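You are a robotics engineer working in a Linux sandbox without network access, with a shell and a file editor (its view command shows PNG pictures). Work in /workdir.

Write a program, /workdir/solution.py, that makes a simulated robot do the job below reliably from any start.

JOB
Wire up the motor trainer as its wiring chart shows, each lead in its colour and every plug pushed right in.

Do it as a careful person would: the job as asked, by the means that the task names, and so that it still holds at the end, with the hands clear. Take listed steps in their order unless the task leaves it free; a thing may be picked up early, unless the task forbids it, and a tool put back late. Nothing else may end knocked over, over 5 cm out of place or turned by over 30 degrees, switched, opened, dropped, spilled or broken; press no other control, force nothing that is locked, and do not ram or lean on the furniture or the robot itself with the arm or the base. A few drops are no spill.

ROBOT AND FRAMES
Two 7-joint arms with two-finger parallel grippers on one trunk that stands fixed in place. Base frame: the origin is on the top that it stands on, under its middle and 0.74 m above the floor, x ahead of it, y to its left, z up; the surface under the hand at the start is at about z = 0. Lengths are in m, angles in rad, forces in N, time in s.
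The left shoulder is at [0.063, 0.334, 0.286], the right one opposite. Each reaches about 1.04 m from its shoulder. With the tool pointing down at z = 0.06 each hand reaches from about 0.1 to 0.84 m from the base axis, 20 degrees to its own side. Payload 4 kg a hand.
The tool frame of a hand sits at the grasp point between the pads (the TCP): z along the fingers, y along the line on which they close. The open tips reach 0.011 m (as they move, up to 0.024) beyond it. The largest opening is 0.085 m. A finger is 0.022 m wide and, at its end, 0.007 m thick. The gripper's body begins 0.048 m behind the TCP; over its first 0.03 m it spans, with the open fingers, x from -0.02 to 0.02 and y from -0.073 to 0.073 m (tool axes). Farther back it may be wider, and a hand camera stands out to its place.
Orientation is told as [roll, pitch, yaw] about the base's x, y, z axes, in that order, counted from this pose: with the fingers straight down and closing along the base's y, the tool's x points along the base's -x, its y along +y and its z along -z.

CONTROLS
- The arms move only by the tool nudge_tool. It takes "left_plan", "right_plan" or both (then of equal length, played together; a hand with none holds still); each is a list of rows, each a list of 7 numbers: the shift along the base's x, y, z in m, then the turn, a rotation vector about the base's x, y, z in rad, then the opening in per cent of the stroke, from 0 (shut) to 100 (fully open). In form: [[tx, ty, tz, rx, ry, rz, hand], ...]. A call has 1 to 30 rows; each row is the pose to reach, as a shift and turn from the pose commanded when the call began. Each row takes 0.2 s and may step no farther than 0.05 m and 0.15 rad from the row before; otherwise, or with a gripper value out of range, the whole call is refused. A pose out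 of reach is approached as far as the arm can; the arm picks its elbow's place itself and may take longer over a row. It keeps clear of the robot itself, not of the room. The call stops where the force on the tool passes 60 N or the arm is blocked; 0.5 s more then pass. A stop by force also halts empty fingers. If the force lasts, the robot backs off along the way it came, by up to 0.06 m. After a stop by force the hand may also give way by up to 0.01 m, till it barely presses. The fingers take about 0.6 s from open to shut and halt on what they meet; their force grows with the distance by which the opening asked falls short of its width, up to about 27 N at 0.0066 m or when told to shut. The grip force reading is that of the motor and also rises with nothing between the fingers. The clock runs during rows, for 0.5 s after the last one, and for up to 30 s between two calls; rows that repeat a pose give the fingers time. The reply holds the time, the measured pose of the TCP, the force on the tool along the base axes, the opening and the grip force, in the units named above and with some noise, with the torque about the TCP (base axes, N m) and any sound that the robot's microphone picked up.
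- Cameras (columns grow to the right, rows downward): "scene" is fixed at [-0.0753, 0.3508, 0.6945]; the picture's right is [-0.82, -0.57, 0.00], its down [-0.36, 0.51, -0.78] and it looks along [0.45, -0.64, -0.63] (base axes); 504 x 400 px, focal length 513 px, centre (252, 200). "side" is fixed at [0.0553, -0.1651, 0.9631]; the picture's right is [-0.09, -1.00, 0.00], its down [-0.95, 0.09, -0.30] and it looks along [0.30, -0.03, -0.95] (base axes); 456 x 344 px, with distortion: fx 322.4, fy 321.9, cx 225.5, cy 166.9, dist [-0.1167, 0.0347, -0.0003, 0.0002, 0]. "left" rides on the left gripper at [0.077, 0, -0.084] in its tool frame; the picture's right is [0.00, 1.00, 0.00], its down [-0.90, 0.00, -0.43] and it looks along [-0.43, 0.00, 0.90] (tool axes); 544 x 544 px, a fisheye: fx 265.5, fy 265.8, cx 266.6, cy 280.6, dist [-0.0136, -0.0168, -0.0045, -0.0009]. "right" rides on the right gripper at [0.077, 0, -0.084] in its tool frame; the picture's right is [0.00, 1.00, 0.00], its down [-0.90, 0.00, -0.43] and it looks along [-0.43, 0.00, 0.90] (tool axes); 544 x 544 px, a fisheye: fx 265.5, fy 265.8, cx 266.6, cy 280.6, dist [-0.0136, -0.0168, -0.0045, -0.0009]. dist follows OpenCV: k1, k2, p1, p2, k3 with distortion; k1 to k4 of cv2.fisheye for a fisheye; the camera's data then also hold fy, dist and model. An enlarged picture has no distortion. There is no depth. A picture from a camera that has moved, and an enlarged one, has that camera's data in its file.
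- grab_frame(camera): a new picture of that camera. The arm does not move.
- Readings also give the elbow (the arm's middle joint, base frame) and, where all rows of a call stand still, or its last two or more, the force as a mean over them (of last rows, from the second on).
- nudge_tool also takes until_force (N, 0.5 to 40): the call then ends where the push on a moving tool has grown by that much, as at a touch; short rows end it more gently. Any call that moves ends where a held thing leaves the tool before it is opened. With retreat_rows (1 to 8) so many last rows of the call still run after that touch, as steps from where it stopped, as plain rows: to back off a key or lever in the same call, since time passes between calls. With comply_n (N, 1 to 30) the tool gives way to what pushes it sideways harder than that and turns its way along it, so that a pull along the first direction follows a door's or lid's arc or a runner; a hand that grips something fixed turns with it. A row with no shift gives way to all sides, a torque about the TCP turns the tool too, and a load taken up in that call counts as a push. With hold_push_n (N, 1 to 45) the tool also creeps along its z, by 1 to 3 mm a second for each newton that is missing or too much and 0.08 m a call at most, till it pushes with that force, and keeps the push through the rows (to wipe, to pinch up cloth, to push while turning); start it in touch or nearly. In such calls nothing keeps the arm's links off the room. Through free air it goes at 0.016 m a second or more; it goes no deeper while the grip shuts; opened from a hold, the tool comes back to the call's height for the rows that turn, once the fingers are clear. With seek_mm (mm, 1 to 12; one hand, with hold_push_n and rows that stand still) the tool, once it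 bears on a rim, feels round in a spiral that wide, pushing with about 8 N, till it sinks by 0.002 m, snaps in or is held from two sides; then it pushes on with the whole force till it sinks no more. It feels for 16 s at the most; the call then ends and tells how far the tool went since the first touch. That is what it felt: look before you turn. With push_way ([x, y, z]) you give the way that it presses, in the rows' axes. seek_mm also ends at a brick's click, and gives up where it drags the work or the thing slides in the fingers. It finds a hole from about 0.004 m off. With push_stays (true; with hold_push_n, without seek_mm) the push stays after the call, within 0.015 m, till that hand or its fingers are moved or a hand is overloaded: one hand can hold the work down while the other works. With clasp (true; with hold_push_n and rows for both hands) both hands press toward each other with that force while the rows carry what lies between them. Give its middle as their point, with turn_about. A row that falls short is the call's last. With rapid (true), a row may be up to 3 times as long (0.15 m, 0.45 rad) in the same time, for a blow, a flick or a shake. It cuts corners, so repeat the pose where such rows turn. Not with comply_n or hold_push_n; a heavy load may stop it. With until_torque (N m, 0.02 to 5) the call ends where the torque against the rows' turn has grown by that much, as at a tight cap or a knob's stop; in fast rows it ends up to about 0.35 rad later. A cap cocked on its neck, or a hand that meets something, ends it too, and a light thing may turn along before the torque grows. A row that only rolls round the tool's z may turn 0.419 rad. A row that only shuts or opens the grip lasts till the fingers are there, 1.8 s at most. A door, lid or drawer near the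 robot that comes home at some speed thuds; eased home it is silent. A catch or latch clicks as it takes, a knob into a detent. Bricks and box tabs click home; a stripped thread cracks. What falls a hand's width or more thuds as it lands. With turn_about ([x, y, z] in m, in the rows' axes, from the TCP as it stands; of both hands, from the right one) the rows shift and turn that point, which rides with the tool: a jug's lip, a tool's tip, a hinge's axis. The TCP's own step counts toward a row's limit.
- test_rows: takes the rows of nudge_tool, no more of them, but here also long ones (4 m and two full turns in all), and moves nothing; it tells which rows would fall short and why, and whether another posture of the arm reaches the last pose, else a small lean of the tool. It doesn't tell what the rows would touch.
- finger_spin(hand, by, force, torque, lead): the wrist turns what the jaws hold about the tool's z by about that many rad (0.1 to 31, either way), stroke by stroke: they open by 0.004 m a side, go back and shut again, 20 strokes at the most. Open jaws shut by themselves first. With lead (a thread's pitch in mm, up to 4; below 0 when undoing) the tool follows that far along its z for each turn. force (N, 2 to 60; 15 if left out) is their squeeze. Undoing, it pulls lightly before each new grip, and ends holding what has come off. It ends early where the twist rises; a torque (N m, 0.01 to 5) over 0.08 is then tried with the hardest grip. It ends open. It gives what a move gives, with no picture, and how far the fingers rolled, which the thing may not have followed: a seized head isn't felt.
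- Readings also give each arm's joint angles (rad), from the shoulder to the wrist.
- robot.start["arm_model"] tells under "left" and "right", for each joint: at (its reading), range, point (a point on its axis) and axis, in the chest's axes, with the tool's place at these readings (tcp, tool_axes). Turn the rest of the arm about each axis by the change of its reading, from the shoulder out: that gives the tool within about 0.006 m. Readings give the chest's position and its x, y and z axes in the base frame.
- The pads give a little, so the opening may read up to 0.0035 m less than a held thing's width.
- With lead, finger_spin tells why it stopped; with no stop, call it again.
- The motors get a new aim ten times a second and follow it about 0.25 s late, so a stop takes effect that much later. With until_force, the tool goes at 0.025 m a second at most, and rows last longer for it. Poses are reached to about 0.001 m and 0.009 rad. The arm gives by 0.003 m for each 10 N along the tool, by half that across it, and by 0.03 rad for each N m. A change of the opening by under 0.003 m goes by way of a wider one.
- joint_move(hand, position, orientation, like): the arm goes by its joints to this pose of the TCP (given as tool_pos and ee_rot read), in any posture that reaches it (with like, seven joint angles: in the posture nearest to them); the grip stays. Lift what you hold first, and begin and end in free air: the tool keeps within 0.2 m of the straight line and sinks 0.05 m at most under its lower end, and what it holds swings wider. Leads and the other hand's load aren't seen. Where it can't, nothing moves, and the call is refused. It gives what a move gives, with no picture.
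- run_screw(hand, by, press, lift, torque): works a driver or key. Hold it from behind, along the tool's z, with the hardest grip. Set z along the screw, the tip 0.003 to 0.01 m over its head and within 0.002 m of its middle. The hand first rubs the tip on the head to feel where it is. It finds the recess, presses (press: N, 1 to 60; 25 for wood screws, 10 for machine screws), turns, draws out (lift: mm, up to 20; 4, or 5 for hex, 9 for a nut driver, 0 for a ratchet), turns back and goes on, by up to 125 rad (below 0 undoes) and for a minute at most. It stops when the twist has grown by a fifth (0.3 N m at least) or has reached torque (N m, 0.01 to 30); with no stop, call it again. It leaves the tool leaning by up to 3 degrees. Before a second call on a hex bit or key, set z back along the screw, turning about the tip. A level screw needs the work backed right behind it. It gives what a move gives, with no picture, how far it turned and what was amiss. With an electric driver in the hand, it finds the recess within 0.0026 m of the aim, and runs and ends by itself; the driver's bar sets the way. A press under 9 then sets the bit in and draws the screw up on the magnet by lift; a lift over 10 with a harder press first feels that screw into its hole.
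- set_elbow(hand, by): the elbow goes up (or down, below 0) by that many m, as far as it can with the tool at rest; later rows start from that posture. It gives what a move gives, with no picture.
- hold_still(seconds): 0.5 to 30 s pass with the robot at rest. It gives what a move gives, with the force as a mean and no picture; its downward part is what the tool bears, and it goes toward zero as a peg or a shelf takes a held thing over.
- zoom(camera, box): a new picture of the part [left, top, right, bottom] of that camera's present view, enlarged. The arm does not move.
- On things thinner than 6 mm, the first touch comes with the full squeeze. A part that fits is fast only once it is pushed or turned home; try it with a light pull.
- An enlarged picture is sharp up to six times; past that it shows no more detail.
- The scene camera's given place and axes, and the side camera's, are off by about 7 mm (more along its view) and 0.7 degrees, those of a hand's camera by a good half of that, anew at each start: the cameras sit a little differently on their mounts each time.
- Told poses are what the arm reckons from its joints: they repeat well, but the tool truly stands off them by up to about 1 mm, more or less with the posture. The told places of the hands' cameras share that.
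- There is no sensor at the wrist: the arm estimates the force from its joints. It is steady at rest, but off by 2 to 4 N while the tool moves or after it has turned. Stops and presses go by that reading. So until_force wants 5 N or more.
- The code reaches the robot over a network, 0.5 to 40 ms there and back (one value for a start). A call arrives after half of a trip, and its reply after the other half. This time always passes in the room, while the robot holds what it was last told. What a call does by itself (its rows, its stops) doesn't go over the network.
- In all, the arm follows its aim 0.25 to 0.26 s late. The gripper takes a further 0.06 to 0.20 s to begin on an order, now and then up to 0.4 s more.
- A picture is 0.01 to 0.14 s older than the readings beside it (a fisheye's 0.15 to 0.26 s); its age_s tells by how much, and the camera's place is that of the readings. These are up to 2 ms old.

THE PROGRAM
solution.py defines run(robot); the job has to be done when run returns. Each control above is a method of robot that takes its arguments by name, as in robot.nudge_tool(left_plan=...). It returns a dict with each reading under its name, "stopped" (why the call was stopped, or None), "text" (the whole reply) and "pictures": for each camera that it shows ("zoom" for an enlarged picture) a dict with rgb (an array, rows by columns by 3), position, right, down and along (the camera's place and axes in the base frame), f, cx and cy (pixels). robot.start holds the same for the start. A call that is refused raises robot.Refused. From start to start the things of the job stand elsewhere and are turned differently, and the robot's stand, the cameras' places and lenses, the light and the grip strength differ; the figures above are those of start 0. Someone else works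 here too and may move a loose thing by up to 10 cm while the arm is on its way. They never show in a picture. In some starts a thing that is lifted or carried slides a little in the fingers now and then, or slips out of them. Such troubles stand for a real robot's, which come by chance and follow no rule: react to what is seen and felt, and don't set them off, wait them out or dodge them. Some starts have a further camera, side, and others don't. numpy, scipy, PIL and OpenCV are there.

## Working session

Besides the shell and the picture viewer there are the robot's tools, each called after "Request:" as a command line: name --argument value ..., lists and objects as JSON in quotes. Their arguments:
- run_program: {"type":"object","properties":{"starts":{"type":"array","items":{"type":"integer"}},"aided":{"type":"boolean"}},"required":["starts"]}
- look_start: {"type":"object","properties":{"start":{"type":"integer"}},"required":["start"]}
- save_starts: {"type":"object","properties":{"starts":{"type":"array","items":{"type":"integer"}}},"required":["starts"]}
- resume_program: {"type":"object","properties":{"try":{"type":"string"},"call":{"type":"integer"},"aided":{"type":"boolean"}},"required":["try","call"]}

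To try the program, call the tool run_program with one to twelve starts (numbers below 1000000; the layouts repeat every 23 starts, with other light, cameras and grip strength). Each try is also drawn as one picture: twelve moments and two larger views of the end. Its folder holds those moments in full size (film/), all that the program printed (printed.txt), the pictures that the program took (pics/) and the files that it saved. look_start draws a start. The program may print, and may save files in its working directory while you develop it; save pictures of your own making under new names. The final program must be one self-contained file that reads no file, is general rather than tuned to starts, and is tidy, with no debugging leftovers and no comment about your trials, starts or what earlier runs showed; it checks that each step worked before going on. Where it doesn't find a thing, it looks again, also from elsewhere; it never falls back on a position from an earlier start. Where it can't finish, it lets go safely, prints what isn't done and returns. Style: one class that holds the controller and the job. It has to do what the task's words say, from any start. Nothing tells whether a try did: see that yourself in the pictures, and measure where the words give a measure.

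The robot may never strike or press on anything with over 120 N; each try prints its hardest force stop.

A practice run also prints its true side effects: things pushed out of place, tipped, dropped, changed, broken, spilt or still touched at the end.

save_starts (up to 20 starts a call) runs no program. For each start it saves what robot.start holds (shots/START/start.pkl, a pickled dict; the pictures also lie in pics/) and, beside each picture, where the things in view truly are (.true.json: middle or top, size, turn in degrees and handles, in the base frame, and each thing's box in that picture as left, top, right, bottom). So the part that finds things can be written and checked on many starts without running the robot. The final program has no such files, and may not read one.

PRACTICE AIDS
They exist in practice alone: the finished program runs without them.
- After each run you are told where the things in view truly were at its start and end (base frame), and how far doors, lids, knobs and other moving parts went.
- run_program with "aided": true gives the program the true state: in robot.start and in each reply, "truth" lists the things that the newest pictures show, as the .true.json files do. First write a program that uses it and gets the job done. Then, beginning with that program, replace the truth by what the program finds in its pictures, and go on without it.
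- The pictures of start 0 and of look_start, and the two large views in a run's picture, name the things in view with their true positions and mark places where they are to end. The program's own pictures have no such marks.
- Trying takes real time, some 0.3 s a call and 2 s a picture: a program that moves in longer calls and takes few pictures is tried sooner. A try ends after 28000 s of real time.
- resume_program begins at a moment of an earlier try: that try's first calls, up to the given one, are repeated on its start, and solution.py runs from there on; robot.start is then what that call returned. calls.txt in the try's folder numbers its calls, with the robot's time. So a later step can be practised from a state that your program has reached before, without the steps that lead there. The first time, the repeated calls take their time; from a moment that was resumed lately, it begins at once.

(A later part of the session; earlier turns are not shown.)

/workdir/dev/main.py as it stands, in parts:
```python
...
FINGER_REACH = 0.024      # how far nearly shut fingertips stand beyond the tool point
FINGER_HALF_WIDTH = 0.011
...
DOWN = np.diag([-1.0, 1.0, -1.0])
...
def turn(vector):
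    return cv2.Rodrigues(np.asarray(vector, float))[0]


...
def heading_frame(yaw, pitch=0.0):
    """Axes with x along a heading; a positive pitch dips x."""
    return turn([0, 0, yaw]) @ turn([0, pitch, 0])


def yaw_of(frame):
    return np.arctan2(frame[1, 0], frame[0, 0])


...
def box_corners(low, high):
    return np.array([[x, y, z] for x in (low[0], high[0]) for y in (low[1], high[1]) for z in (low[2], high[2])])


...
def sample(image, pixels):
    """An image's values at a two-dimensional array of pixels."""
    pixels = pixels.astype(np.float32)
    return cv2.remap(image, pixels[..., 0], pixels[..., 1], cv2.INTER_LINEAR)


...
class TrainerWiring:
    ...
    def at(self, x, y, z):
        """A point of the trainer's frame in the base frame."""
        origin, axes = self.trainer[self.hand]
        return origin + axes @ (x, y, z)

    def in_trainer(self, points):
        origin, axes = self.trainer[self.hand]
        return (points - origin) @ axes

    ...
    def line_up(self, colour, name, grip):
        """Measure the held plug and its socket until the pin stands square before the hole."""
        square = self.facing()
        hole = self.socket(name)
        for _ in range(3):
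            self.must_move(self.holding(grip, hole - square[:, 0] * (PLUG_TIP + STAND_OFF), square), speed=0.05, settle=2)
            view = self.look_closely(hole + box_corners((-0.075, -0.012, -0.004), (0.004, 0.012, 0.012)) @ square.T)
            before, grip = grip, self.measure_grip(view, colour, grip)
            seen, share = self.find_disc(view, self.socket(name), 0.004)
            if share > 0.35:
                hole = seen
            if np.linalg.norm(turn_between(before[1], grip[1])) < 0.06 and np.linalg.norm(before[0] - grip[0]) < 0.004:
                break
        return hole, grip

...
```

```bash
cd /workdir && cat dev/wrap.py && cat dev/mk.sh && cat dev/util.py && cat dev/t1.py && cat dev/col.py
```

```text
# ======================= development wrapper (not part of the final program)
import pickle, time, traceback
class Spy:
    def __init__(s, robot):
        s.r=robot; s.start=robot.start; s.Refused=robot.Refused; s.n=0; s.truth=robot.start.get('truth'); s.log=[]
    def __getattr__(s,name):
        def call(**kw):
            try: r=getattr(s.r,name)(**kw)
            except s.Refused as e:
                print('   REFUSED',name,e); raise
            s.n+=1
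            if r.get('truth'): s.truth=r['truth']
            if 't' in r:
                h=kw.get('hand') or ('left' if 'left_plan' in kw else 'right')
                ex=[l[:150] for l in r['text'].split('\n') if not l.startswith(('t:','left_','right_','chest','left joints','right joints'))]
                op={k:v for k,v in kw.items() if k in('until_force','seek_mm')}
                print(f'   #{s.n} {name[:5]} {h[0]} t={r["t"]}',r[h+'_tool_pos'],r[h+'_ee_rot'],'F',r[h+'_wrist_force'],'w',r[h+'_grip_width'],op or '',('q',r[h+'_joint angles'],np.round(kw['like'],2).tolist()) if name=='joint_move' else '',ex or '')
            else: print(f'   #{s.n} {name}')
            s.log.append((s.n,name,kw,{k:v for k,v in r.items() if k!='pictures'}))
            return r
        return call
def f3(v,k=1000,d=1): return np.round(np.array(v)*k,d).tolist()
class Dbg(TrainerWiring):
    rec=[]
    def keep(s,kind,**kw):
        def slim(v):
            if isinstance(v,dict) and 'rgb' in v: return {**v,'rgb':v['rgb'].astype(np.uint8)}
            if isinstance(v,list): return [slim(x) for x in v]
            return v
        s.rec.append(dict(kind=kind,n=s.robot.n,hand=s.hand,reading={k:v for k,v in s.reading.items() if k!='pictures'},trainer=dict(s.trainer),seated=set(s.seated),truth=s.robot.truth,wall=s.wall,**{k:slim(v) for k,v in kw.items()}))
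    def near(s,colour,centre,frame):
        T=[t for t in s.robot.truth or [] if t['name']==colour+' plug']
        if not T: return ''
        c=centre+frame[:,0]*0.002; t=min(T,key=lambda t:np.linalg.norm(t['centre']-c))
        return f"err {f3(frame.T@(c-t['centre']))} yaw {np.degrees(yaw_of(frame)):.1f}/{t['yaw']+90} pitch {-np.degrees(np.arcsin(frame[2,0])):.1f}/{90-t['tilt']} z {t['foot_top_z']}"
    def find_wall(s):
        super().find_wall(); print('wall',round(s.wall,3))
    def calibrate(s):
        print('coarse',f3(s.trainer[s.hand][0]),yaw_of(s.trainer[s.hand][1]))
        super().calibrate(); print('CAL',s.hand,f3(s.trainer[s.hand][0]),round(yaw_of(s.trainer[s.hand][1]),4),f3(s.mount_error[s.hand]))
    def find_plugs(s,view,colour,*a,**k):
        r=super().find_plugs(view,colour,*a,**k); s.keep('find',view=view,colour=colour,args=a,out=r)
        for p in r: print('  found',colour,round(p[0],2),f3(p[1]),s.near(colour,p[1],p[2]))
        return r
    def fit_plug(s,views,colour,*a,**k):
        r=super().fit_plug(views,colour,*a,**k); s.keep('fit',views=views,colour=colour,args=a,kw=k,out=r)
        print('  fit',len(views),colour,'share %.2f'%r[2],f3(r[0]),s.near(colour,r[0],r[1])); return r
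    def plan(s,*a):
        t=time.process_time(); p=super().plan(*a); print('PLAN',{k:(v if k!='centre' else f3(v)) for k,v in p.items() if k not in('frame','path')},'yaw %.0f'%np.degrees(yaw_of(p['frame'])),'%.1fs'%(time.process_time()-t)); return p
    def choose_grasp(s,view,*a,**k):
        r=super().choose_grasp(view,*a,**k); s.keep('grasp',view=view,args=a,out=r); print('  grasp',{k:np.round(v,4).tolist() for k,v in r.items() if k!='clutter'}); return r
    def line_up(s,colour,name,grip):
        h,g=super().line_up(colour,name,grip); print('  lineup hole',f3(h-s.socket(name)),'grip',f3(grip[0]),'->',f3(g[0]),'turn',f3(turn_between(grip[1],g[1]),57.3)); return h,g
    def insert(s,colour,name,grip):
        super().insert(colour,name,grip); print('  depth',f3(s.depth(grip,s.socket(name))))
def run(robot):
    spy=Spy(robot); d=Dbg(spy)
    try: d.run()
    finally: pickle.dump((d.rec,spy.log),open('rec.pkl','wb'))
#!/bin/bash
cd /workdir; cat dev/main.py dev/wrap.py > solution.py; python3 -m py_compile solution.py
import sys; sys.path.insert(0,'/workdir/dev'); sys.path.insert(0,'/workdir')
from lib import *
import json,glob
from mont import mont
def load(f):
    c=json.load(open(f[:-4]+'.json'))
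    c={k:(np.array(v) if isinstance(v,list) else v) for k,v in c.items()}
    c['rgb']=cv2.imread(f)[:,:,::-1].copy(); return c
def ortho(c,O,U,V,nu,nv):
    u,v=np.meshgrid(np.arange(nu),np.arange(nv))
    P=np.array(O)+u.reshape(-1,1)*np.array(U)+v.reshape(-1,1)*np.array(V)
    p=project(c,P).astype(np.float32).reshape(nv,nu,2)
    return cv2.remap(c['rgb'],p[...,0],p[...,1],cv2.INTER_CUBIC)
def unproject(c,uv):
    uv=np.atleast_2d(uv).astype(float)
    x=(uv[:,0]-c['cx'])/c['f']; y=(uv[:,1]-c['cy'])/c.get('fy',c['f'])
    if c.get('model')=='fisheye':
        r=np.hypot(x,y); th=r.copy(); k=c['dist']
        for _ in range(10): th=r/(1+k[0]*th**2+k[1]*th**4+k[2]*th**6+k[3]*th**8)
        s=np.sin(th)/np.maximum(r,1e-12); d=np.c_[x*s,y*s,np.cos(th)]
    else:
        d=np.c_[x,y,np.ones(len(x))]; d/=np.linalg.norm(d,axis=1)[:,None]
    return d@np.array([c['right'],c['down'],c['along']])
def sv(f,im): cv2.imwrite(f,np.ascontiguousarray(im[...,::-1]) if im.ndim==3 else im)
from util import *
import main as M, time
S=pickle.load(open('shots/0/start.pkl','rb'))
class R: start=S; Refused=Exception
w=M.TrainerWiring(R)
w.trainer['left']=(np.array([0.4455,-0.1447,0]),M.heading_frame(0.005)); w.mount_error['left']=np.array([0.48,-2.17,-1.7,0.06,1.31,0.93])/1000
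L=pickle.load(open('runs/007_start0/log.pkl','rb'))
def draw(v,c,f):
    im=np.clip(v['rgb']*1.5,0,255).astype(np.uint8); im[v['hidden']>0,1]//=2
    p,n,m=M.plug_outline(v,c,f)
    for u in M.project(v,c+p@f.T): cv2.circle(im,tuple(np.round(u*16).astype(int)),16,(0,255,0),-1,shift=4)
    return im[...,::-1]
ims=[]
w.reading=S; v=w.as_view(S['pictures']['left']); w.note_bench(v); print(w.bench)
t=time.time()
for col in M.WIRING: print(col,[(round(a,2),b.round(3),np.degrees(M.yaw_of(c)).round()) for a,b,c in w.find_plugs(v,col,np.arange(-0.38,0.02,0.001),np.arange(-0.42,0.42,0.001),3)])
print(time.time()-t)
for i in (1,3,5,7,9):
    w.reading=L[i][2]; v=w.as_view(L[i][1]['pictures']['zoom']); p,R_=w.pose('left')
    t=time.time()
    if i<7: c,f,s=w.fit_plug([v],'black',np.array([0.364,-0.004,0.006]),M.heading_frame(0.2),(0.01,0.01,0.001,0.05,0.2))
    else: c,f,s=w.fit_plug([v],'black',p+R_@[-0.004,0,0.0195],R_@M.DOWN,(0.005,0.0015,0.0015,0.08,0.015)); print(w.find_disc(v,w.socket('0V'),0.004))
    print(c.round(4),(R_.T@(c-p)).round(4),f[:,0].round(3),s,time.time()-t); ims.append(draw(v,c,f))
mont(ims,'v/a.png',3,1.2)
for h in M.HANDS:
    t=time.time(); w.reading=S; w.hand=h; print(w.best_posture(h,[w.rest_pose(h)]),time.time()-t)
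from util import *
import os
sts=sorted(int(s) for s in os.listdir('shots'))
def truth(st):
    T={}
    for c in ['scene','side','left','right']:
        try: d=json.load(open(f'shots/{st}/pics/000_{c}.true.json'))
        except: continue
        for t in d['things']: T[(t['name'],tuple(t['centre']))]=t
    return list(T.values())
if __name__=='__main__':
  ims=[]
  for st in sts[11:]:
    S=pickle.load(open(f'shots/{st}/start.pkl','rb')); T=truth(st); ch=[t for t in T if 'chart' in t['name']][0]
    c=S['pictures']['left']; a=np.radians(ch['yaw']+90); n=np.array([np.cos(a),np.sin(a),0]); l=np.array([-n[1],n[0],0])
    top=np.array([*ch['centre'][:2],0.265])+n*0.04; bot=np.array([*ch['centre'][:2],0])-n*0.0915
    up=(top-bot)/np.linalg.norm(top-bot)
    im=ortho(c,top+l*0.23+up*0.02,-l*0.001,-up*0.001,460,300); ims.append(im[...,::-1])
    if st>22: print(st,st%23,ch['centre'],sorted(t['centre'] for t in T if 'black plug' in t['name']),list(S['pictures']),S['right_joint angles'])
  mont(ims,'v/a.png',4,1,sts[11:])
```

```bash
cd /workdir && sed -n 345,545p dev/main.py
```

```text
                 (np.hypot(links[:, 0], links[:, 1]).min(), 0.11, 0.16),
                 (elbow[1] - max(self.wall, self.arm["right"]["points"][1, 1] - 0.12), 0.09, 0.14),
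                 (np.linalg.norm(body[:, None] - other_arm, axis=2).min(), 0.13, 0.2)]
        if any(room <= least for room, least, _ in rooms):
            return np.inf
        return sum(max((easy - room) / (easy - least), 0) ** 2 for room, least, easy in rooms)

    def path_cost(self, hand, joints, poses, other_arm, limit=np.inf):
        """The worst posture met while the tool goes through these poses."""
        worst = self.posture_cost(hand, joints, other_arm)
        for step in self.in_steps(poses[0], poses[1:], 0.05, 0.3):
            if worst >= limit:
                return np.inf
            joints, _, miss = self.follow(hand, joints, step)
            worst = max(worst, self.posture_cost(hand, joints, other_arm) if miss < 0.02 else np.inf)
        return worst

    def idle_arm(self, hand):
        """Where the other arm is, or will be parked, while this one works."""
        other = HANDS[hand == "left"]
        if other != self.hand:
            return self.skeleton(other, self.joints(other))
        shoulder, tool = self.arm[other]["points"][1], self.rest_pose(other)[0]
        return np.vstack([np.linspace(shoulder, shoulder + 0.42 * UP, 6), np.linspace(tool, tool + 0.3 * UP, 6)])

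    def best_posture(self, hand, poses):
        """The cost and the joint angles of the best posture in which to begin a path."""
        now, other_arm, best = self.joints(hand), self.idle_arm(hand), (np.inf, None)
        for joints in self.postures(hand, poses[0]):
            swing = 0.08 * np.linalg.norm(joints - now)
            cost = swing + self.path_cost(hand, joints, poses, other_arm, best[0] - swing)
            if cost < best[0] and all(self.gap(self.forward(hand, between)[:2], self.opening[hand]) > 0.005
                                      for between in np.linspace(now, joints, 9)[1:-1]):
                best = cost, joints
        return best

    def gap(self, pose, opening):
        """The least distance from the hand to the trainer, its seated plugs, the chart and the wall."""
        half = opening / 2
        balls = [(0, 0, -0.09, 0.042), (0, 0, -0.15, 0.048), (0, 0, -0.22, 0.055), (0, 0, -0.31, 0.07),
                 (0.085, 0, -0.095, 0.028), (0.04, 0, -0.18, 0.045)]
        for side in (-1, 1):
            balls.append((0, side * (0.044 + 0.2 * half), -0.06, 0.022))
            for x in (-1, 1):
                balls += [(x * 0.007, side * (half + 0.004), 0.018, 0.004), (x * 0.005, side * (half + 0.008), 0.002, 0.007),
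                          (x * 0.005, side * (half + 0.009), -0.012, 0.008), (x * 0.005, side * (half + 0.016), -0.034, 0.015)]
        balls = np.array(balls)
        centres, radii = pose[0] + balls[:, :3] @ pose[1].T, balls[:, 3]
        gaps = [centres[:, 1] - self.wall]
        if self.trainer:
            local = self.in_trainer(centres)
            for low, high in TRAINER_BOXES + [self.seated_box(name) for name in self.seated]:
                gaps.append(np.linalg.norm(local - np.clip(local, low, high), axis=1))
        return (np.min(gaps, axis=0) - radii).min()

    # ------------------------------------------------------------- the trainer

    def at(self, x, y, z):
        """A point of the trainer's frame in the base frame."""
        origin, axes = self.trainer[self.hand]
        return origin + axes @ (x, y, z)

    def in_trainer(self, points):
        origin, axes = self.trainer[self.hand]
        return (points - origin) @ axes

    def facing(self, yaw=0.0, pitch=0.0):
        return self.trainer[self.hand][1] @ heading_frame(yaw, pitch)

    def socket(self, name):
        return self.at(0, SOCKETS[name], SOCKET_HEIGHT)

    @staticmethod
    def seated_box(name):
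        return ((PLUG_END - PLUG_FRONT, SOCKETS[name] - PLUG_HALF, SOCKET_HEIGHT - PLUG_HALF),
                (0.0, SOCKETS[name] + PLUG_HALF, SOCKET_HEIGHT + PLUG_HALF))

    # ---------------------------------------------------------------- pictures

    @staticmethod
    def corrected(view, error):
        return {**view, "position": view["position"] + view["axes"] @ error[:3], "axes": view["axes"] @ turn(error[3:])}

    def as_view(self, picture):
        hand = self.hand
        view = {"rgb": picture["rgb"].astype(np.float32), "position": np.array(picture["position"]),
                "axes": np.array([picture[k] for k in ("right", "down", "along")]).T,
                "f": picture["f"], "fy": picture.get("fy", picture["f"]), "cx": picture["cx"], "cy": picture["cy"],
                "dist": picture.get("dist"), "bench": self.bench.get(hand)}
        view = self.corrected(view, self.mount_error[hand])
        view["hidden"] = self.fingers_in(view)
        return view

    def fingers_in(self, view):
        """A mask of the pixels that the gripper covers, or that lie outside the lens's circle."""
        position, tool = self.pose(self.hand)
        half = self.reading[self.hand + "_grip_width"] / 2
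        reach = FINGER_REACH + 0.001 - 0.013 * (2 * half / STROKE) ** 2
        shape = view["rgb"].shape
        mask = cv2.dilate(cv2.morphologyEx((view["rgb"].max(2) < 6).astype(np.uint8), cv2.MORPH_OPEN, np.ones((9, 9))),
                          np.ones((9, 9))) * (view["dist"] is not None)
        boxes = [((-0.03, -0.08, -0.07), (0.02, 0.08, -0.046))]
        for side in (-1, 1):
            boxes += [((-0.012, side * (half - 0.0007), reach - 0.04), (0.012, side * (half + 0.009), reach)),
                      ((-0.014, side * (half + 0.004), reach - 0.04), (0.014, side * (half + 0.018), reach - 0.008)),
                      ((-0.02, side * (half + 0.001), -0.06), (0.02, side * 0.08, reach - 0.036))]
        for low, high in boxes:
            mask |= hull_mask(shape, project(view, position + box_corners(low, high) @ tool.T))
        return mask

    def look(self):
        return self.as_view(self.robot.grab_frame(camera=self.hand)["pictures"][self.hand])

    def look_closely(self, points):
        """An enlarged picture that holds these points."""
        hand, lens = self.hand, self.lens[self.hand]
        position, tool = self.pose(hand)
        wide = {**lens, "position": position + tool @ self.mount[hand][0], "axes": tool @ self.mount[hand][1]}
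        pixels = project(self.corrected(wide, self.mount_error[hand]), points)
        middle, half = (pixels.min(0) + pixels.max(0)) / 2, max(np.ptp(pixels, axis=0).max() / 2 + 4, 30)
        size = np.array(lens["rgb"].shape[1::-1])
        middle = np.clip(middle, half, size - half)
        box = [int(v) for v in (*np.maximum(middle - half, 0), *np.minimum(middle + half, size))]
        return self.as_view(self.robot.zoom(camera=hand, box=box)["pictures"]["zoom"])

    def note_bench(self, view):
        """Take the bench's colour from the part of it under the camera."""
        spread = np.linspace(-0.09, 0.09, 40)
        pixels = project(view, plane_grid(view["position"] * (1, 1, 0), *np.eye(3)[:2], spread, spread))
        view["bench"] = self.bench[self.hand] = np.median(sample(view["rgb"], pixels).reshape(-1, 3), axis=0)

    def find_wall(self):
        """The bench's right-hand edge, where its blue ends."""
        view = self.look()
        self.note_bench(view)
        x, y, _ = view["position"]
        offsets = -np.arange(0, 0.45, 0.002)
        pixels = project(view, plane_grid(np.array([x, y, 0]), *np.eye(3)[:2], np.linspace(-0.05, 0.2, 60), offsets))
        strip = np.log(sample(view["rgb"], pixels) + 6)
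        blueness = np.median(strip[..., 2] - strip[..., 0], axis=0)
        drop = np.convolve(blueness, np.r_[-np.ones(10), np.ones(10)] / 10, "valid")
        if drop.max() > 0.06:
            self.wall = y + offsets[drop.argmax() + 10]

    def find_trainer(self):
        """Look for the row of ten dark discs, from one place after another."""
        xs, ys = np.arange(0.2, 0.66, 0.002), np.arange(-0.6, 0.4, 0.002)
        grid = plane_grid(SOCKET_HEIGHT * UP, *np.eye(3)[:2], xs, ys)
        ring = [np.array([0, np.cos(a), np.sin(a)]) for a in np.arange(8) * np.pi / 4]
        for x, y in ((0.30, -0.04), (0.36, -0.12), (0.26, 0.04), (0.42, -0.04)):
            self.go_to((np.array([x, y, 0.26]), heading_frame(0, -0.35) @ DOWN))
            self.move(opening=STROKE, settle=1)
            view = self.look()
            self.note_bench(view)
            grey = np.log(view["rgb"].mean(2) + 6)
            around = np.min([sample(grey, project(view, grid + 0.0125 * way)) for way in ring], axis=0)
            within = np.max([sample(grey, project(view, grid + 0.004 * way)) for way in ring], axis=0)
            discs = cv2.dilate(np.clip(around - within, 0, 0.4), np.ones((2, 3)))
            best = (0, None, None)
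            for yaw in np.arange(-0.3, 0.301, 0.01):
                score = np.mean([np.roll(discs, (round(s * np.sin(yaw) / 0.002), -round(s * np.cos(yaw) / 0.002)), (0, 1))
                                 for s in SOCKETS.values()], axis=0)
                if score.max() > best[0]:
                    best = score.max(), grid.reshape(-1, 3)[score.argmax()], yaw
            if best[0] > 0.15:
                self.trainer[self.hand] = best[1] * (1, 1, 0), heading_frame(best[2])
                return
        raise Setback("the trainer's sockets weren't seen")

    def find_disc(self, view, guess, search):
        """The middle of a socket's disc in the trainer's front, and the share of its rim that is seen."""
        cell, (_, side, up) = 0.0002, self.facing().T
        reach, radius = int((SOCKET_RADIUS + search + 0.003) / cell), SOCKET_RADIUS / cell
        spread = np.arange(-reach, reach + 1) * cell
        pixels = project(view, plane_grid(guess, up, side, spread, spread))
        if pixels.min() < 0 or pixels.max() > len(view["rgb"]) - 1:
            return guess, 0.0
        grey = cv2.GaussianBlur(sample(view["rgb"].mean(2), pixels), (0, 0), 1.5)
        hidden = sample(view["hidden"], pixels)
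        angle = np.arange(48) * np.pi / 24
        ways = np.c_[np.sin(angle), np.cos(angle)]
        level, free = np.log(grey + 6), int(search / cell)

        def window(offset):
            row, column = np.round(reach - free + offset).astype(int)
            return level[row:row + 2 * free + 1, column:column + 2 * free + 1]

        score = sum(np.clip(window(way * (radius + 7)) - window(way * (radius - 7)), 0, 0.4) for way in ways)
        middle = np.array(np.unravel_index(cv2.GaussianBlur(score, (0, 0), 3).argmax(), score.shape)) + reach - free
        radii = radius + np.arange(-9, 9.1, 0.25)
        spokes = np.moveaxis(middle + ways[:, None] * radii[:, None], -1, 0)
        profile = map_coordinates(grey, spokes, order=1)
        dark, light = profile[:, :4].mean(1), profile[:, -4:].mean(1)
        rim = radii[0] + 0.25 * np.clip((light[:, None] - profile) / np.maximum(light - dark, 1)[:, None], 0, 1).sum(1)
        good = (light > 1.4 * dark + 2) & ~map_coordinates(hidden, spokes, order=0).any(1)
        design, fit = np.c_[ways, np.ones(48)], np.zeros(3)
        for tolerance in (6, 3, 2):
            used = good & (np.abs(rim - radius - design @ fit) < tolerance)
            fit = np.linalg.solve(design[used].T @ design[used] + np.diag([0.01, 0.01, 2]),
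                                  design[used].T @ (rim[used] - radius))
        rise, across = (middle + fit[:2] - reach) * cell
```

```bash
cd /workdir && sed -n 545,735p dev/main.py; wc -l dev/main.py
```

```text
        rise, across = (middle + fit[:2] - reach) * cell
        return guess + rise * up + across * side, used.mean()

    def calibrate(self):
        """Fit the trainer's place and the camera's seat on the hand to views of the sockets."""
        hand = self.hand
        middle = 0.06 if hand == "left" else -0.08
        self.go_to(self.survey_pose(middle))
        self.move(opening=STROKE, settle=1)
        views = [self.look()]
        self.note_bench(views[0])
        for x, y, yaw, pitch in ((-0.06, 0.04, 0.0, -0.35), (-0.05, -0.04, 0.7, -0.15), (-0.045, 0.0, -0.35, -0.1)):
            pose = self.at(x, middle + y, 0.135), self.facing(yaw, pitch) @ DOWN
            cost, joints = self.best_posture(hand, [pose])
            if joints is not None:
                self.travel(pose, joints)
                self.move(settle=1)
                views.append(self.look())
        origin, axes = self.trainer[hand]
        values = np.r_[np.zeros(6), origin, yaw_of(axes)]
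        for search in (0.008, 0.004):
            sights = []
            for view in views:
                seen_as = self.corrected(view, values[:6])
                for name, offset in SOCKETS.items():
                    point, share = self.find_disc(seen_as, self.socket(name), search)
                    if share > 0.75:
                        sights.append((view, offset, project(seen_as, point)))
            if len(sights) < 10:
                del self.trainer[hand]
                raise Setback("too few sockets were seen to calibrate the camera")

            def misfit(v):
                frame = heading_frame(v[9])
                errors = [project(self.corrected(view, v[:6]), v[6:9] + frame @ (0, offset, SOCKET_HEIGHT)) - pixel
                          for view, offset, pixel in sights]
                return np.r_[np.ravel(errors) / 0.4, v[:3] / 0.004, v[3:6] / 0.007, v[8] / 0.0004]

            values = least_squares(misfit, values, loss="soft_l1", f_scale=2, x_scale=0.01).x
            self.trainer[hand] = values[6:9], heading_frame(values[9])
        self.mount_error[hand] = values[:6]

    # ------------------------------------------------------------ seeing plugs

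    def find_plugs(self, view, colour, xs, ys, count):
        """The best matches for lying plugs in a part of the bench (trainer's frame): score, centre, axes."""
        forward, side, _ = self.facing().T
        grid = plane_grid(self.at(0, 0, PLUG_HALF), forward, side, xs, ys)
        cell = xs[1] - xs[0]
        covered = view["hidden"].copy()
        for low, high in TRAINER_BOXES[:1] + [self.seated_box(name) for name in self.seated]:
            corners = np.array([self.at(*c) for c in box_corners(np.subtract(low, 0.001), np.add(high, 0.001))])
            if low[0] < 0:
                covered |= hull_mask(covered.shape, project(view, corners))
        like = sample(np.minimum(colour_map(view, colour), 1) * (1 - covered), project(view, grid))
        like[xs > 0] = 0
        bulk = cv2.getStructuringElement(cv2.MORPH_ELLIPSE, (int(0.03 / cell),) * 2)
        like -= cv2.morphologyEx(like, cv2.MORPH_OPEN, bulk)
        yaws = np.arange(48) * np.pi / 24
        best, best_yaw = np.zeros_like(like), np.zeros_like(like)
        for yaw in yaws:
            score = cv2.filter2D(like, -1, plug_template(yaw, cell), borderType=cv2.BORDER_CONSTANT)
            best_yaw[score > best] = yaw
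            best = np.maximum(best, score)
        plugs = []
        while len(plugs) < count and best.max() > 0.55:
            k = np.unravel_index(best.argmax(), best.shape)
            plugs.append((float(best[k]), grid[k], self.facing(wrap(float(best_yaw[k])))))
            local = (grid - grid[k]) @ plugs[-1][2]
            best[(np.abs(local[..., 0]) < 0.03) & (np.abs(local[..., 1]) < 0.009)] = 0
        return plugs

    def fit_plug(self, views, colour, centre, frame, spread, shift=0.0):
        """Fit a plug's silhouette to pictures.  Gives its centre, its axes and the share of its outline that fits.

        spread: how well the given pose is known, along its x, y and z and in pitch and yaw.
        """
        maps = [(cv2.GaussianBlur(colour_map(view, colour), (0, 0), 1.2),
                 cv2.GaussianBlur(np.log(view["rgb"] + 6), (0, 0), 1.2)) for view in views]

        def placed(v):
            return centre + frame @ v[:3], frame @ heading_frame(v[4], v[3])

        values = np.array([shift, 0, 0, 0, 0])
        for search in (0.003, 0.002, 0.0012, 0.0007, 0.0005):
            slopes, errors, total = [], [], 0
            middle, axes = placed(values)
            for view, (like, level) in zip(views, maps):
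                scale = view["f"] / ((middle - view["position"]) @ view["axes"][:, 2])
                points, normals, metal = plug_outline(view, middle, axes)
                pixels = project(view, middle + points @ axes.T)
                offsets = np.linspace(-search, search, 41)
                lines = pixels[:, None] + normals[:, None] * offsets[:, None] * scale
                half_step = normals[:, None] * max(0.00022 * scale, 1.5)
                step = sample(like, lines - half_step) - sample(like, lines + half_step)
                change = np.abs(sample(level, lines - half_step) - sample(level, lines + half_step)).mean(2)
                step[metal] = 2 * change[metal] * (sample(like, lines - half_step)[metal] < 0.5)
                step *= 1 - 0.4 * (offsets / search) ** 2
                ends = np.stack([pixels, pixels + normals * 0.0005 * scale], 1)
                seen = sample(1 - view["hidden"], ends).min(1) > 0
                seen &= ~metal | (search < 0.0015)
                found = seen & (step.max(1) > np.where(metal, 0.12, 0.18))
                total += (seen & ~metal).sum()
                moved = [project(view, m + points @ a.T) - pixels for m, a in map(placed, values + 1e-5 * np.eye(5))]
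                slopes.append(np.einsum("kni,ni->nk", np.array(moved), normals)[found] / (1e-5 * scale))
                errors.append(np.c_[offsets[step.argmax(1)], metal][found])
            slopes, (errors, metal) = np.vstack(slopes), np.vstack(errors).T
            change = np.zeros(5)
            for _ in range(5):
                weights = 1 / (1 + ((errors - slopes @ change) / (0.3 * search)) ** 2) ** 2 / 0.0004 ** 2
                prior = 1 / np.square(spread)
                change = np.linalg.solve((slopes.T * weights) @ slopes + np.diag(prior),
                                         (slopes.T * weights) @ errors - prior * values)
            values = values + change
        fitting = (np.abs(errors - slopes @ change) < 0.0004) & (metal == 0)
        return *placed(values), fitting.sum() / max(total, 1)

    def survey_pose(self, y, x=-0.08):
        return self.at(x, y, SURVEY_HEIGHT), self.facing() @ DOWN

    def open_sockets(self, colour):
        return [name for name in WIRING[colour] if name not in self.seated]

    def survey(self, colour):
        """Find where a lead's free plugs lie, from above its last place first and then from elsewhere."""
        wanted = len(self.open_sockets(colour))
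        places = [self.in_trainer(centre)[1] for _, centre, _ in self.loose.get(colour, [])]
        y = np.clip(np.mean(places + [SOCKETS[name] for name in WIRING[colour]]), -0.16, 0.16)
        best = []
        for x, y in ((-0.08, y), (-0.05, y - 0.08), (-0.12, y + 0.08), (-0.08, -y)):
            pose = self.survey_pose(np.clip(y, -0.2, 0.2), x)
            joints = self.best_posture(self.hand, [pose])[1]
            if joints is None:
                continue
            self.travel(pose, joints)
            self.move(settle=1)
            view = self.look()
            self.note_bench(view)
            plugs = self.find_plugs(view, colour, np.arange(-0.38, 0.02, 0.001), np.arange(-0.42, 0.42, 0.001), wanted)
            best = max(best, plugs, key=lambda found: sum(score for score, _, _ in found))
            if len(best) == wanted and best[-1][0] > 0.85:
                break
        self.loose[colour] = best
        if not best:
            raise Setback(f"no {colour} plug was seen")

    # ---------------------------------------------------------------- planning

    def grasp_pose(self, centre, frame, place, tip_height, lean):
        """The tool's pose with the fingertips beside a plug, at a place along it and a height above the bench."""
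        level = heading_frame(yaw_of(frame))
        tool = level @ turn([0, lean, 0]) @ DOWN
        point = centre + level[:, 0] * place
        point[2] = self.at(0, 0, tip_height + FINGER_HALF_WIDTH * abs(np.sin(lean)))[2]
        point += tool[:, 2] * (point[2] - centre[2]) / np.cos(lean) - UP * 0
        point[2] = self.at(0, 0, tip_height + FINGER_HALF_WIDTH * abs(np.sin(lean)))[2]
        return point - tool[:, 2] * FINGER_REACH, tool

    @staticmethod
    def holding(grip, centre, frame):
        """The tool's pose that puts a held plug (its centre and axes in the tool's frame) at a pose."""
        tool = frame @ grip[1].T
        return centre - tool @ grip[0], tool

    def carry_path(self, grip, centre, frame, name, long_way):
        """From the bench, over the other leads, to just before a socket."""
        x, y, _ = self.in_trainer(centre)
        start = np.array([min(x, -0.05), y, CARRY_HEIGHT])
        end = np.array([-PLUG_TIP - STAND_OFF, SOCKETS[name], CARRY_HEIGHT])
        yaw = wrap(yaw_of(frame) - yaw_of(self.facing()))
        yaw -= 2 * np.pi * np.sign(yaw) * long_way
        path = [self.holding(grip, centre + 0.015 * UP, frame)]
        path += [self.holding(grip, self.at(*(start + (end - start) * k)), self.facing(yaw * (1 - k)))
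                 for k in np.linspace(0, 1, 4)]
        return path + [self.holding(grip, self.at(*end[:2], SOCKET_HEIGHT), self.facing())]

    def look_pose(self, grasp):
        """Above a grasp, with the camera nearly over the plug where there is room for that."""
        position, tool = grasp
        for ahead in (0.04, 0.0):
            pose = (position - ahead * tool[:, 0]) * (1, 1, 0) + LOOK_HEIGHT * UP, tool
            if self.gap(pose, 0.03) > 0.02:
                break
        return pose

    def plan(self, colour):
        """Choose the plug, the socket, the arm and its posture for a lead's next step."""
        plugs, names = self.loose[colour], self.open_sockets(colour)
        pairs = []
        for index, (_, centre, frame) in enumerate(plugs):
            for name in names:
971 dev/main.py
```

View /workdir/start0/pics/000_scene.png

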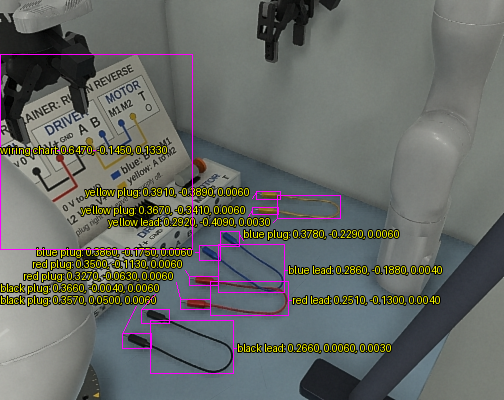

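```bash
cd /workdir && sed -n 316,347p dev/main.py; python3 - <<'E'
import re
s=open('dev/main.py').read()
old=s[s.index("        level = heading_frame(yaw_of(frame))\n        tool = level @ turn([0, lean, 0]) @ DOWN"):s.index("    @staticmethod\n    def holding")]
new='''        level = heading_frame(yaw_of(frame))
        tool = level @ turn([0, lean, 0]) @ DOWN
        tips = self.at(0, 0, tip_height + FINGER_HALF_WIDTH * abs(np.sin(lean)))[2]
        return centre + level[:, 0] * place + tool[:, 2] * ((tips - centre[2]) / tool[2, 2] - FINGER_REACH), tool

'''
s=s.replace(old,new)
s=s.replace("        if self.trainer:\n            local = self.in_trainer(centres)","        if self.hand in self.trainer:\n            local = self.in_trainer(centres)")
s=s.replace("""        if pixels.min() < 0 or pixels.max() > len(view["rgb"]) - 1:
            return guess, 0.0
        grey = cv2.GaussianBlur(sample(view["rgb"].mean(2), pixels), (0, 0), 1.5)
        hidden = sample(view["hidden"], pixels)
""","""        grey = cv2.GaussianBlur(sample(view["rgb"].mean(2), pixels), (0, 0), 1.5)
        hidden = 1 - sample(1 - view["hidden"], pixels)
""")
s=s.replace("box_corners((-0.075, -0.012, -0.004), (0.004, 0.012, 0.012))","box_corners((-0.075, -0.014, -0.004), (0.004, 0.014, 0.016))")
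open('dev/main.py','w').write(s)
E
bash dev/mk.sh
```

```text
        joints = self.joints(hand)
        for step in self.in_steps(self.forward(hand, joints)[:2], [pose], 0.03, 0.2):
            joints = self.follow(hand, joints, step)[0]
        joints, jacobian, miss = self.follow(hand, joints, pose, 5)
        if miss > 0.002:
            return []
        found, first_way = [joints], np.linalg.svd(jacobian)[2][-1]
        for way in (first_way, -first_way):
            swung = joints
            for _ in range(9):
                swung, jacobian, _ = self.follow(hand, swung + 0.3 * way, pose, 3)
                idle = np.linalg.svd(jacobian)[2][-1]
                way = idle * np.sign(idle @ way)
                found.append(swung)
        return [wrap(joints) for joints in found]

    def skeleton(self, hand, joints):
        position, _, points, _ = self.forward(hand, joints)
        corners = [points[1], points[3], points[5], position]
        return np.vstack([np.linspace(a, b, 6) for a, b in zip(corners, corners[1:])])

    def posture_cost(self, hand, joints, other_arm):
        """Zero for an easy posture, more near joint limits, singularities and obstacles; infinite if barred."""
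        limits = self.arm[hand]["range"]
        margins = np.minimum(joints - limits[:, 0], limits[:, 1] - joints)
        body = self.skeleton(hand, joints)
        elbow, links = body[5], body[3:13]
        rooms = [(margins.min(), 0.04, 0.3), (joints[3], 0.3, 0.8), (abs(joints[5]), 0.1, 0.4),
                 (abs(joints[1]), -0.3, 0.3), (elbow[2], 0.42, 0.6),
                 (np.hypot(links[:, 0], links[:, 1]).min(), 0.11, 0.16),
                 (elbow[1] - max(self.wall, self.arm["right"]["points"][1, 1] - 0.12), 0.09, 0.14),
                 (np.linalg.norm(body[:, None] - other_arm, axis=2).min(), 0.13, 0.2)]
```

Request:
run_program --starts '[1]' --aided true

```text
start 1: the program ran to its end; ended at 446 s after 229 calls; force stops 0; side effects: none; picture: runs/010_start1/film.png
truly, at the start (base frame, m): black lead middle [0.189, 0.042, 0.003]; black plug middle [0.274, 0.096, 0.006], turned -73.0 degrees; black plug middle [0.29, 0.044, 0.006], turned -73.0 degrees; red lead middle [0.249, -0.055, 0.003]; red plug middle [0.348, -0.037, 0.006], turned -95.0 degrees; red plug middle [0.343, -0.091, 0.006], turned -95.0 degrees; blue lead middle [0.215, -0.134, 0.003]; blue plug middle [0.315, -0.134, 0.006], turned -105.0 degrees; blue plug middle [0.301, -0.186, 0.006], turned -105.0 degrees; yellow lead middle [0.199, -0.264, 0.003]; yellow plug middle [0.299, -0.272, 0.006], turned -110.0 degrees; yellow plug middle [0.281, -0.323, 0.006], turned -110.0 degrees; wiring chart middle [0.597, -0.095, 0.133], turned -90.0 degrees; blue upper arm middle [0.298, 0.317, 0.131], turned to 43.0 degrees (shut 30.0, open 120.0); training arm turntable middle [0.325, 0.284, 0.079], turned to 40.0 degrees (shut -60.0, open 60.0); green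 forearm middle [0.267, 0.354, 0.163], turned to -96.0 degrees (shut -105.0, open 20.0)
truly, at the end (base frame, m): black lead middle [0.276, 0.016, 0.015]; black plug middle [0.382, 0.025, 0.036], turned -90.0 degrees; black plug middle [0.349, 0.04, 0.007], turned -51.0 degrees; red lead middle [0.303, -0.013, 0.019]; red plug middle [0.382, 0.06, 0.036], turned -90.0 degrees; red plug middle [0.381, -0.03, 0.036], turned -90.0 degrees; blue lead middle [0.287, -0.167, 0.02]; blue plug middle [0.382, -0.14, 0.036], turned -90.0 degrees; blue plug middle [0.382, -0.195, 0.036], turned -90.0 degrees; yellow lead middle [0.269, -0.167, 0.012]; yellow plug middle [0.382, -0.105, 0.036], turned -90.0 degrees; yellow plug middle [0.284, -0.308, 0.007], turned -163.0 degrees; green forearm middle [0.267, 0.354, 0.163], turned to -96.0 degrees (shut -105.0, open 20.0); blue upper arm middle [0.298, 0.317, 0.131], turned to 43.0 degrees (shut 30.0, open 120.0); training arm turntable middle [0.325, 0.284, 0.079], turned to 40.0 degrees (shut -60.0, open 60.0); orange claw middle [0.226, 0.403, 0.089], turned to 45.0 degrees (shut -80.0, open 80.0)
truly, parts that move: blue upper arm turns from 30 (shut) to 120 (open) degrees: 43 at the start, 43 to 43 on the way, 43 at the end; training arm turntable turns from -60 (shut) to 60 (open) degrees: 40 at the start, 40 to 40 on the way, 40 at the end; green forearm turns from -105 (shut) to 20 (open) degrees: -96 at the start, -96 to -96 on the way, -96 at the end; orange claw turns from -80 (shut) to 80 (open) degrees: 45 at the start, 45 to 45 on the way, 45 at the end
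430.3 [0.3142, -0.2149, 0.22] [-0.004, 0.003, 0.002] F [0.6, -0.3, 0.2] w 0.0187  ('q', [-1.525, -0.482, -1.447, 2.093, -0.52, 1.169, -2.826], [-1.52, -0.45, -1.47, 2.09, -0.49, 1.14, -2.87]) ['head pan, tilt: [-0.538, 1.108]']
   #217 nudge r t=431.2 [0.3142, -0.2148, 0.22] [-0.002, 0.003, 0.002] F [0.8, -0.9, 0.0] w 0.0187   ['head pan, tilt: [-0.538, 1.108]']
   #218 grab_frame
  found yellow 1.25 [282.8, -308.0, 6.1] err [1.7, -1.2, -0.9] yaw -74.9/-73.0 pitch -0.0/0 z [0.0, 0.014]
trying again: neither arm reaches the yellow plug
   #219 nudge r t=433.9 [0.3142, -0.2148, 0.22] [-0.002, 0.003, 0.002] F [0.1, -1.3, -0.2] w 0.0187   ['head pan, tilt: [-0.538, 1.108]']
   #220 joint r t=434.8 [0.3144, -0.2149, 0.22] [-0.004, 0.003, 0.002] F [0.9, 1.1, -0.1] w 0.0187  ('q', [-1.532, -0.51, -1.426, 2.093, -0.543, 1.19, -2.791], [-1.52, -0.48, -1.44, 2.09, -0.52, 1.17, -2.82]) ['head pan, tilt: [-0.538, 1.108]']
   #221 nudge r t=435.7 [0.3143, -0.2148, 0.22] [-0.002, 0.003, 0.002] F [0.8, 0.3, 0.7] w 0.0187   ['head pan, tilt: [-0.538, 1.108]']
   #222 grab_frame
  found yellow 1.25 [282.8, -308.0, 6.1] err [1.7, -1.2, -0.9] yaw -74.9/-73.0 pitch -0.0/0 z [0.0, 0.014]
trying again: neither arm reaches the yellow plug
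   #223 nudge r t=437.9 [0.3143, -0.2148, 0.22] [-0.002, 0.003, 0.002] F [0.2, 0.6, -0.3] w 0.0187   ['head pan, tilt: [-0.538, 1.108]']
   #224 joint r t=438.8 [0.3144, -0.2148, 0.22] [-0.002, 0.003, 0.002] F [0.9, 0.6, -0.7] w 0.0187  ('q', [-1.539, -0.541, -1.401, 2.093, -0.569, 1.215, -2.752], [-1.53, -0.51, -1.42, 2.1, -0.54, 1.19, -2.79]) ['head pan, tilt: [-0.538, 1.108]']
   #225 nudge r t=439.7 [0.3143, -0.2148, 0.22] [-0.002, 0.003, 0.002] F [0.5, 0.9, -1.5] w 0.0187   ['head pan, tilt: [-0.538, 1.108]']
   #226 grab_frame
  found yellow 1.25 [282.8, -308.0, 6.1] err [1.7, -1.2, -0.9] yaw -74.9/-73.0 pitch -0.0/0 z [0.0, 0.014]
trying again: neither arm reaches the yellow plug
   #227 nudge r t=442.4 [0.3143, -0.2148, 0.22] [-0.002, 0.003, 0.002] F [0.9, 1.0, -1.7] w 0.0187   ['head pan, tilt: [-0.538, 1.108]']
   #228 nudge r t=443.7 [0.3148, -0.2151, 0.3197] [-0.002, -0.002, 0.0] F [-0.1, 0.1, -0.7] w 0.0187   ['head pan, tilt: [-0.538, 1.108]']
   #229 joint r t=445.5 [0.335, -0.3283, 0.4506] [0.002, 0.002, 0.499] F [-0.6, 1.4, -1.8] w 0.0187  ('q', [-1.41, -0.185, -1.101, 1.452, -0.169, 1.775, -2.361], [-1.42, -0.2, -1.1, 1.46, -0.18, 1.77, -2.35]) ['head pan, tilt: [-0.538, 1.108]']
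not done: black plug in GND, yellow plug in M2
```

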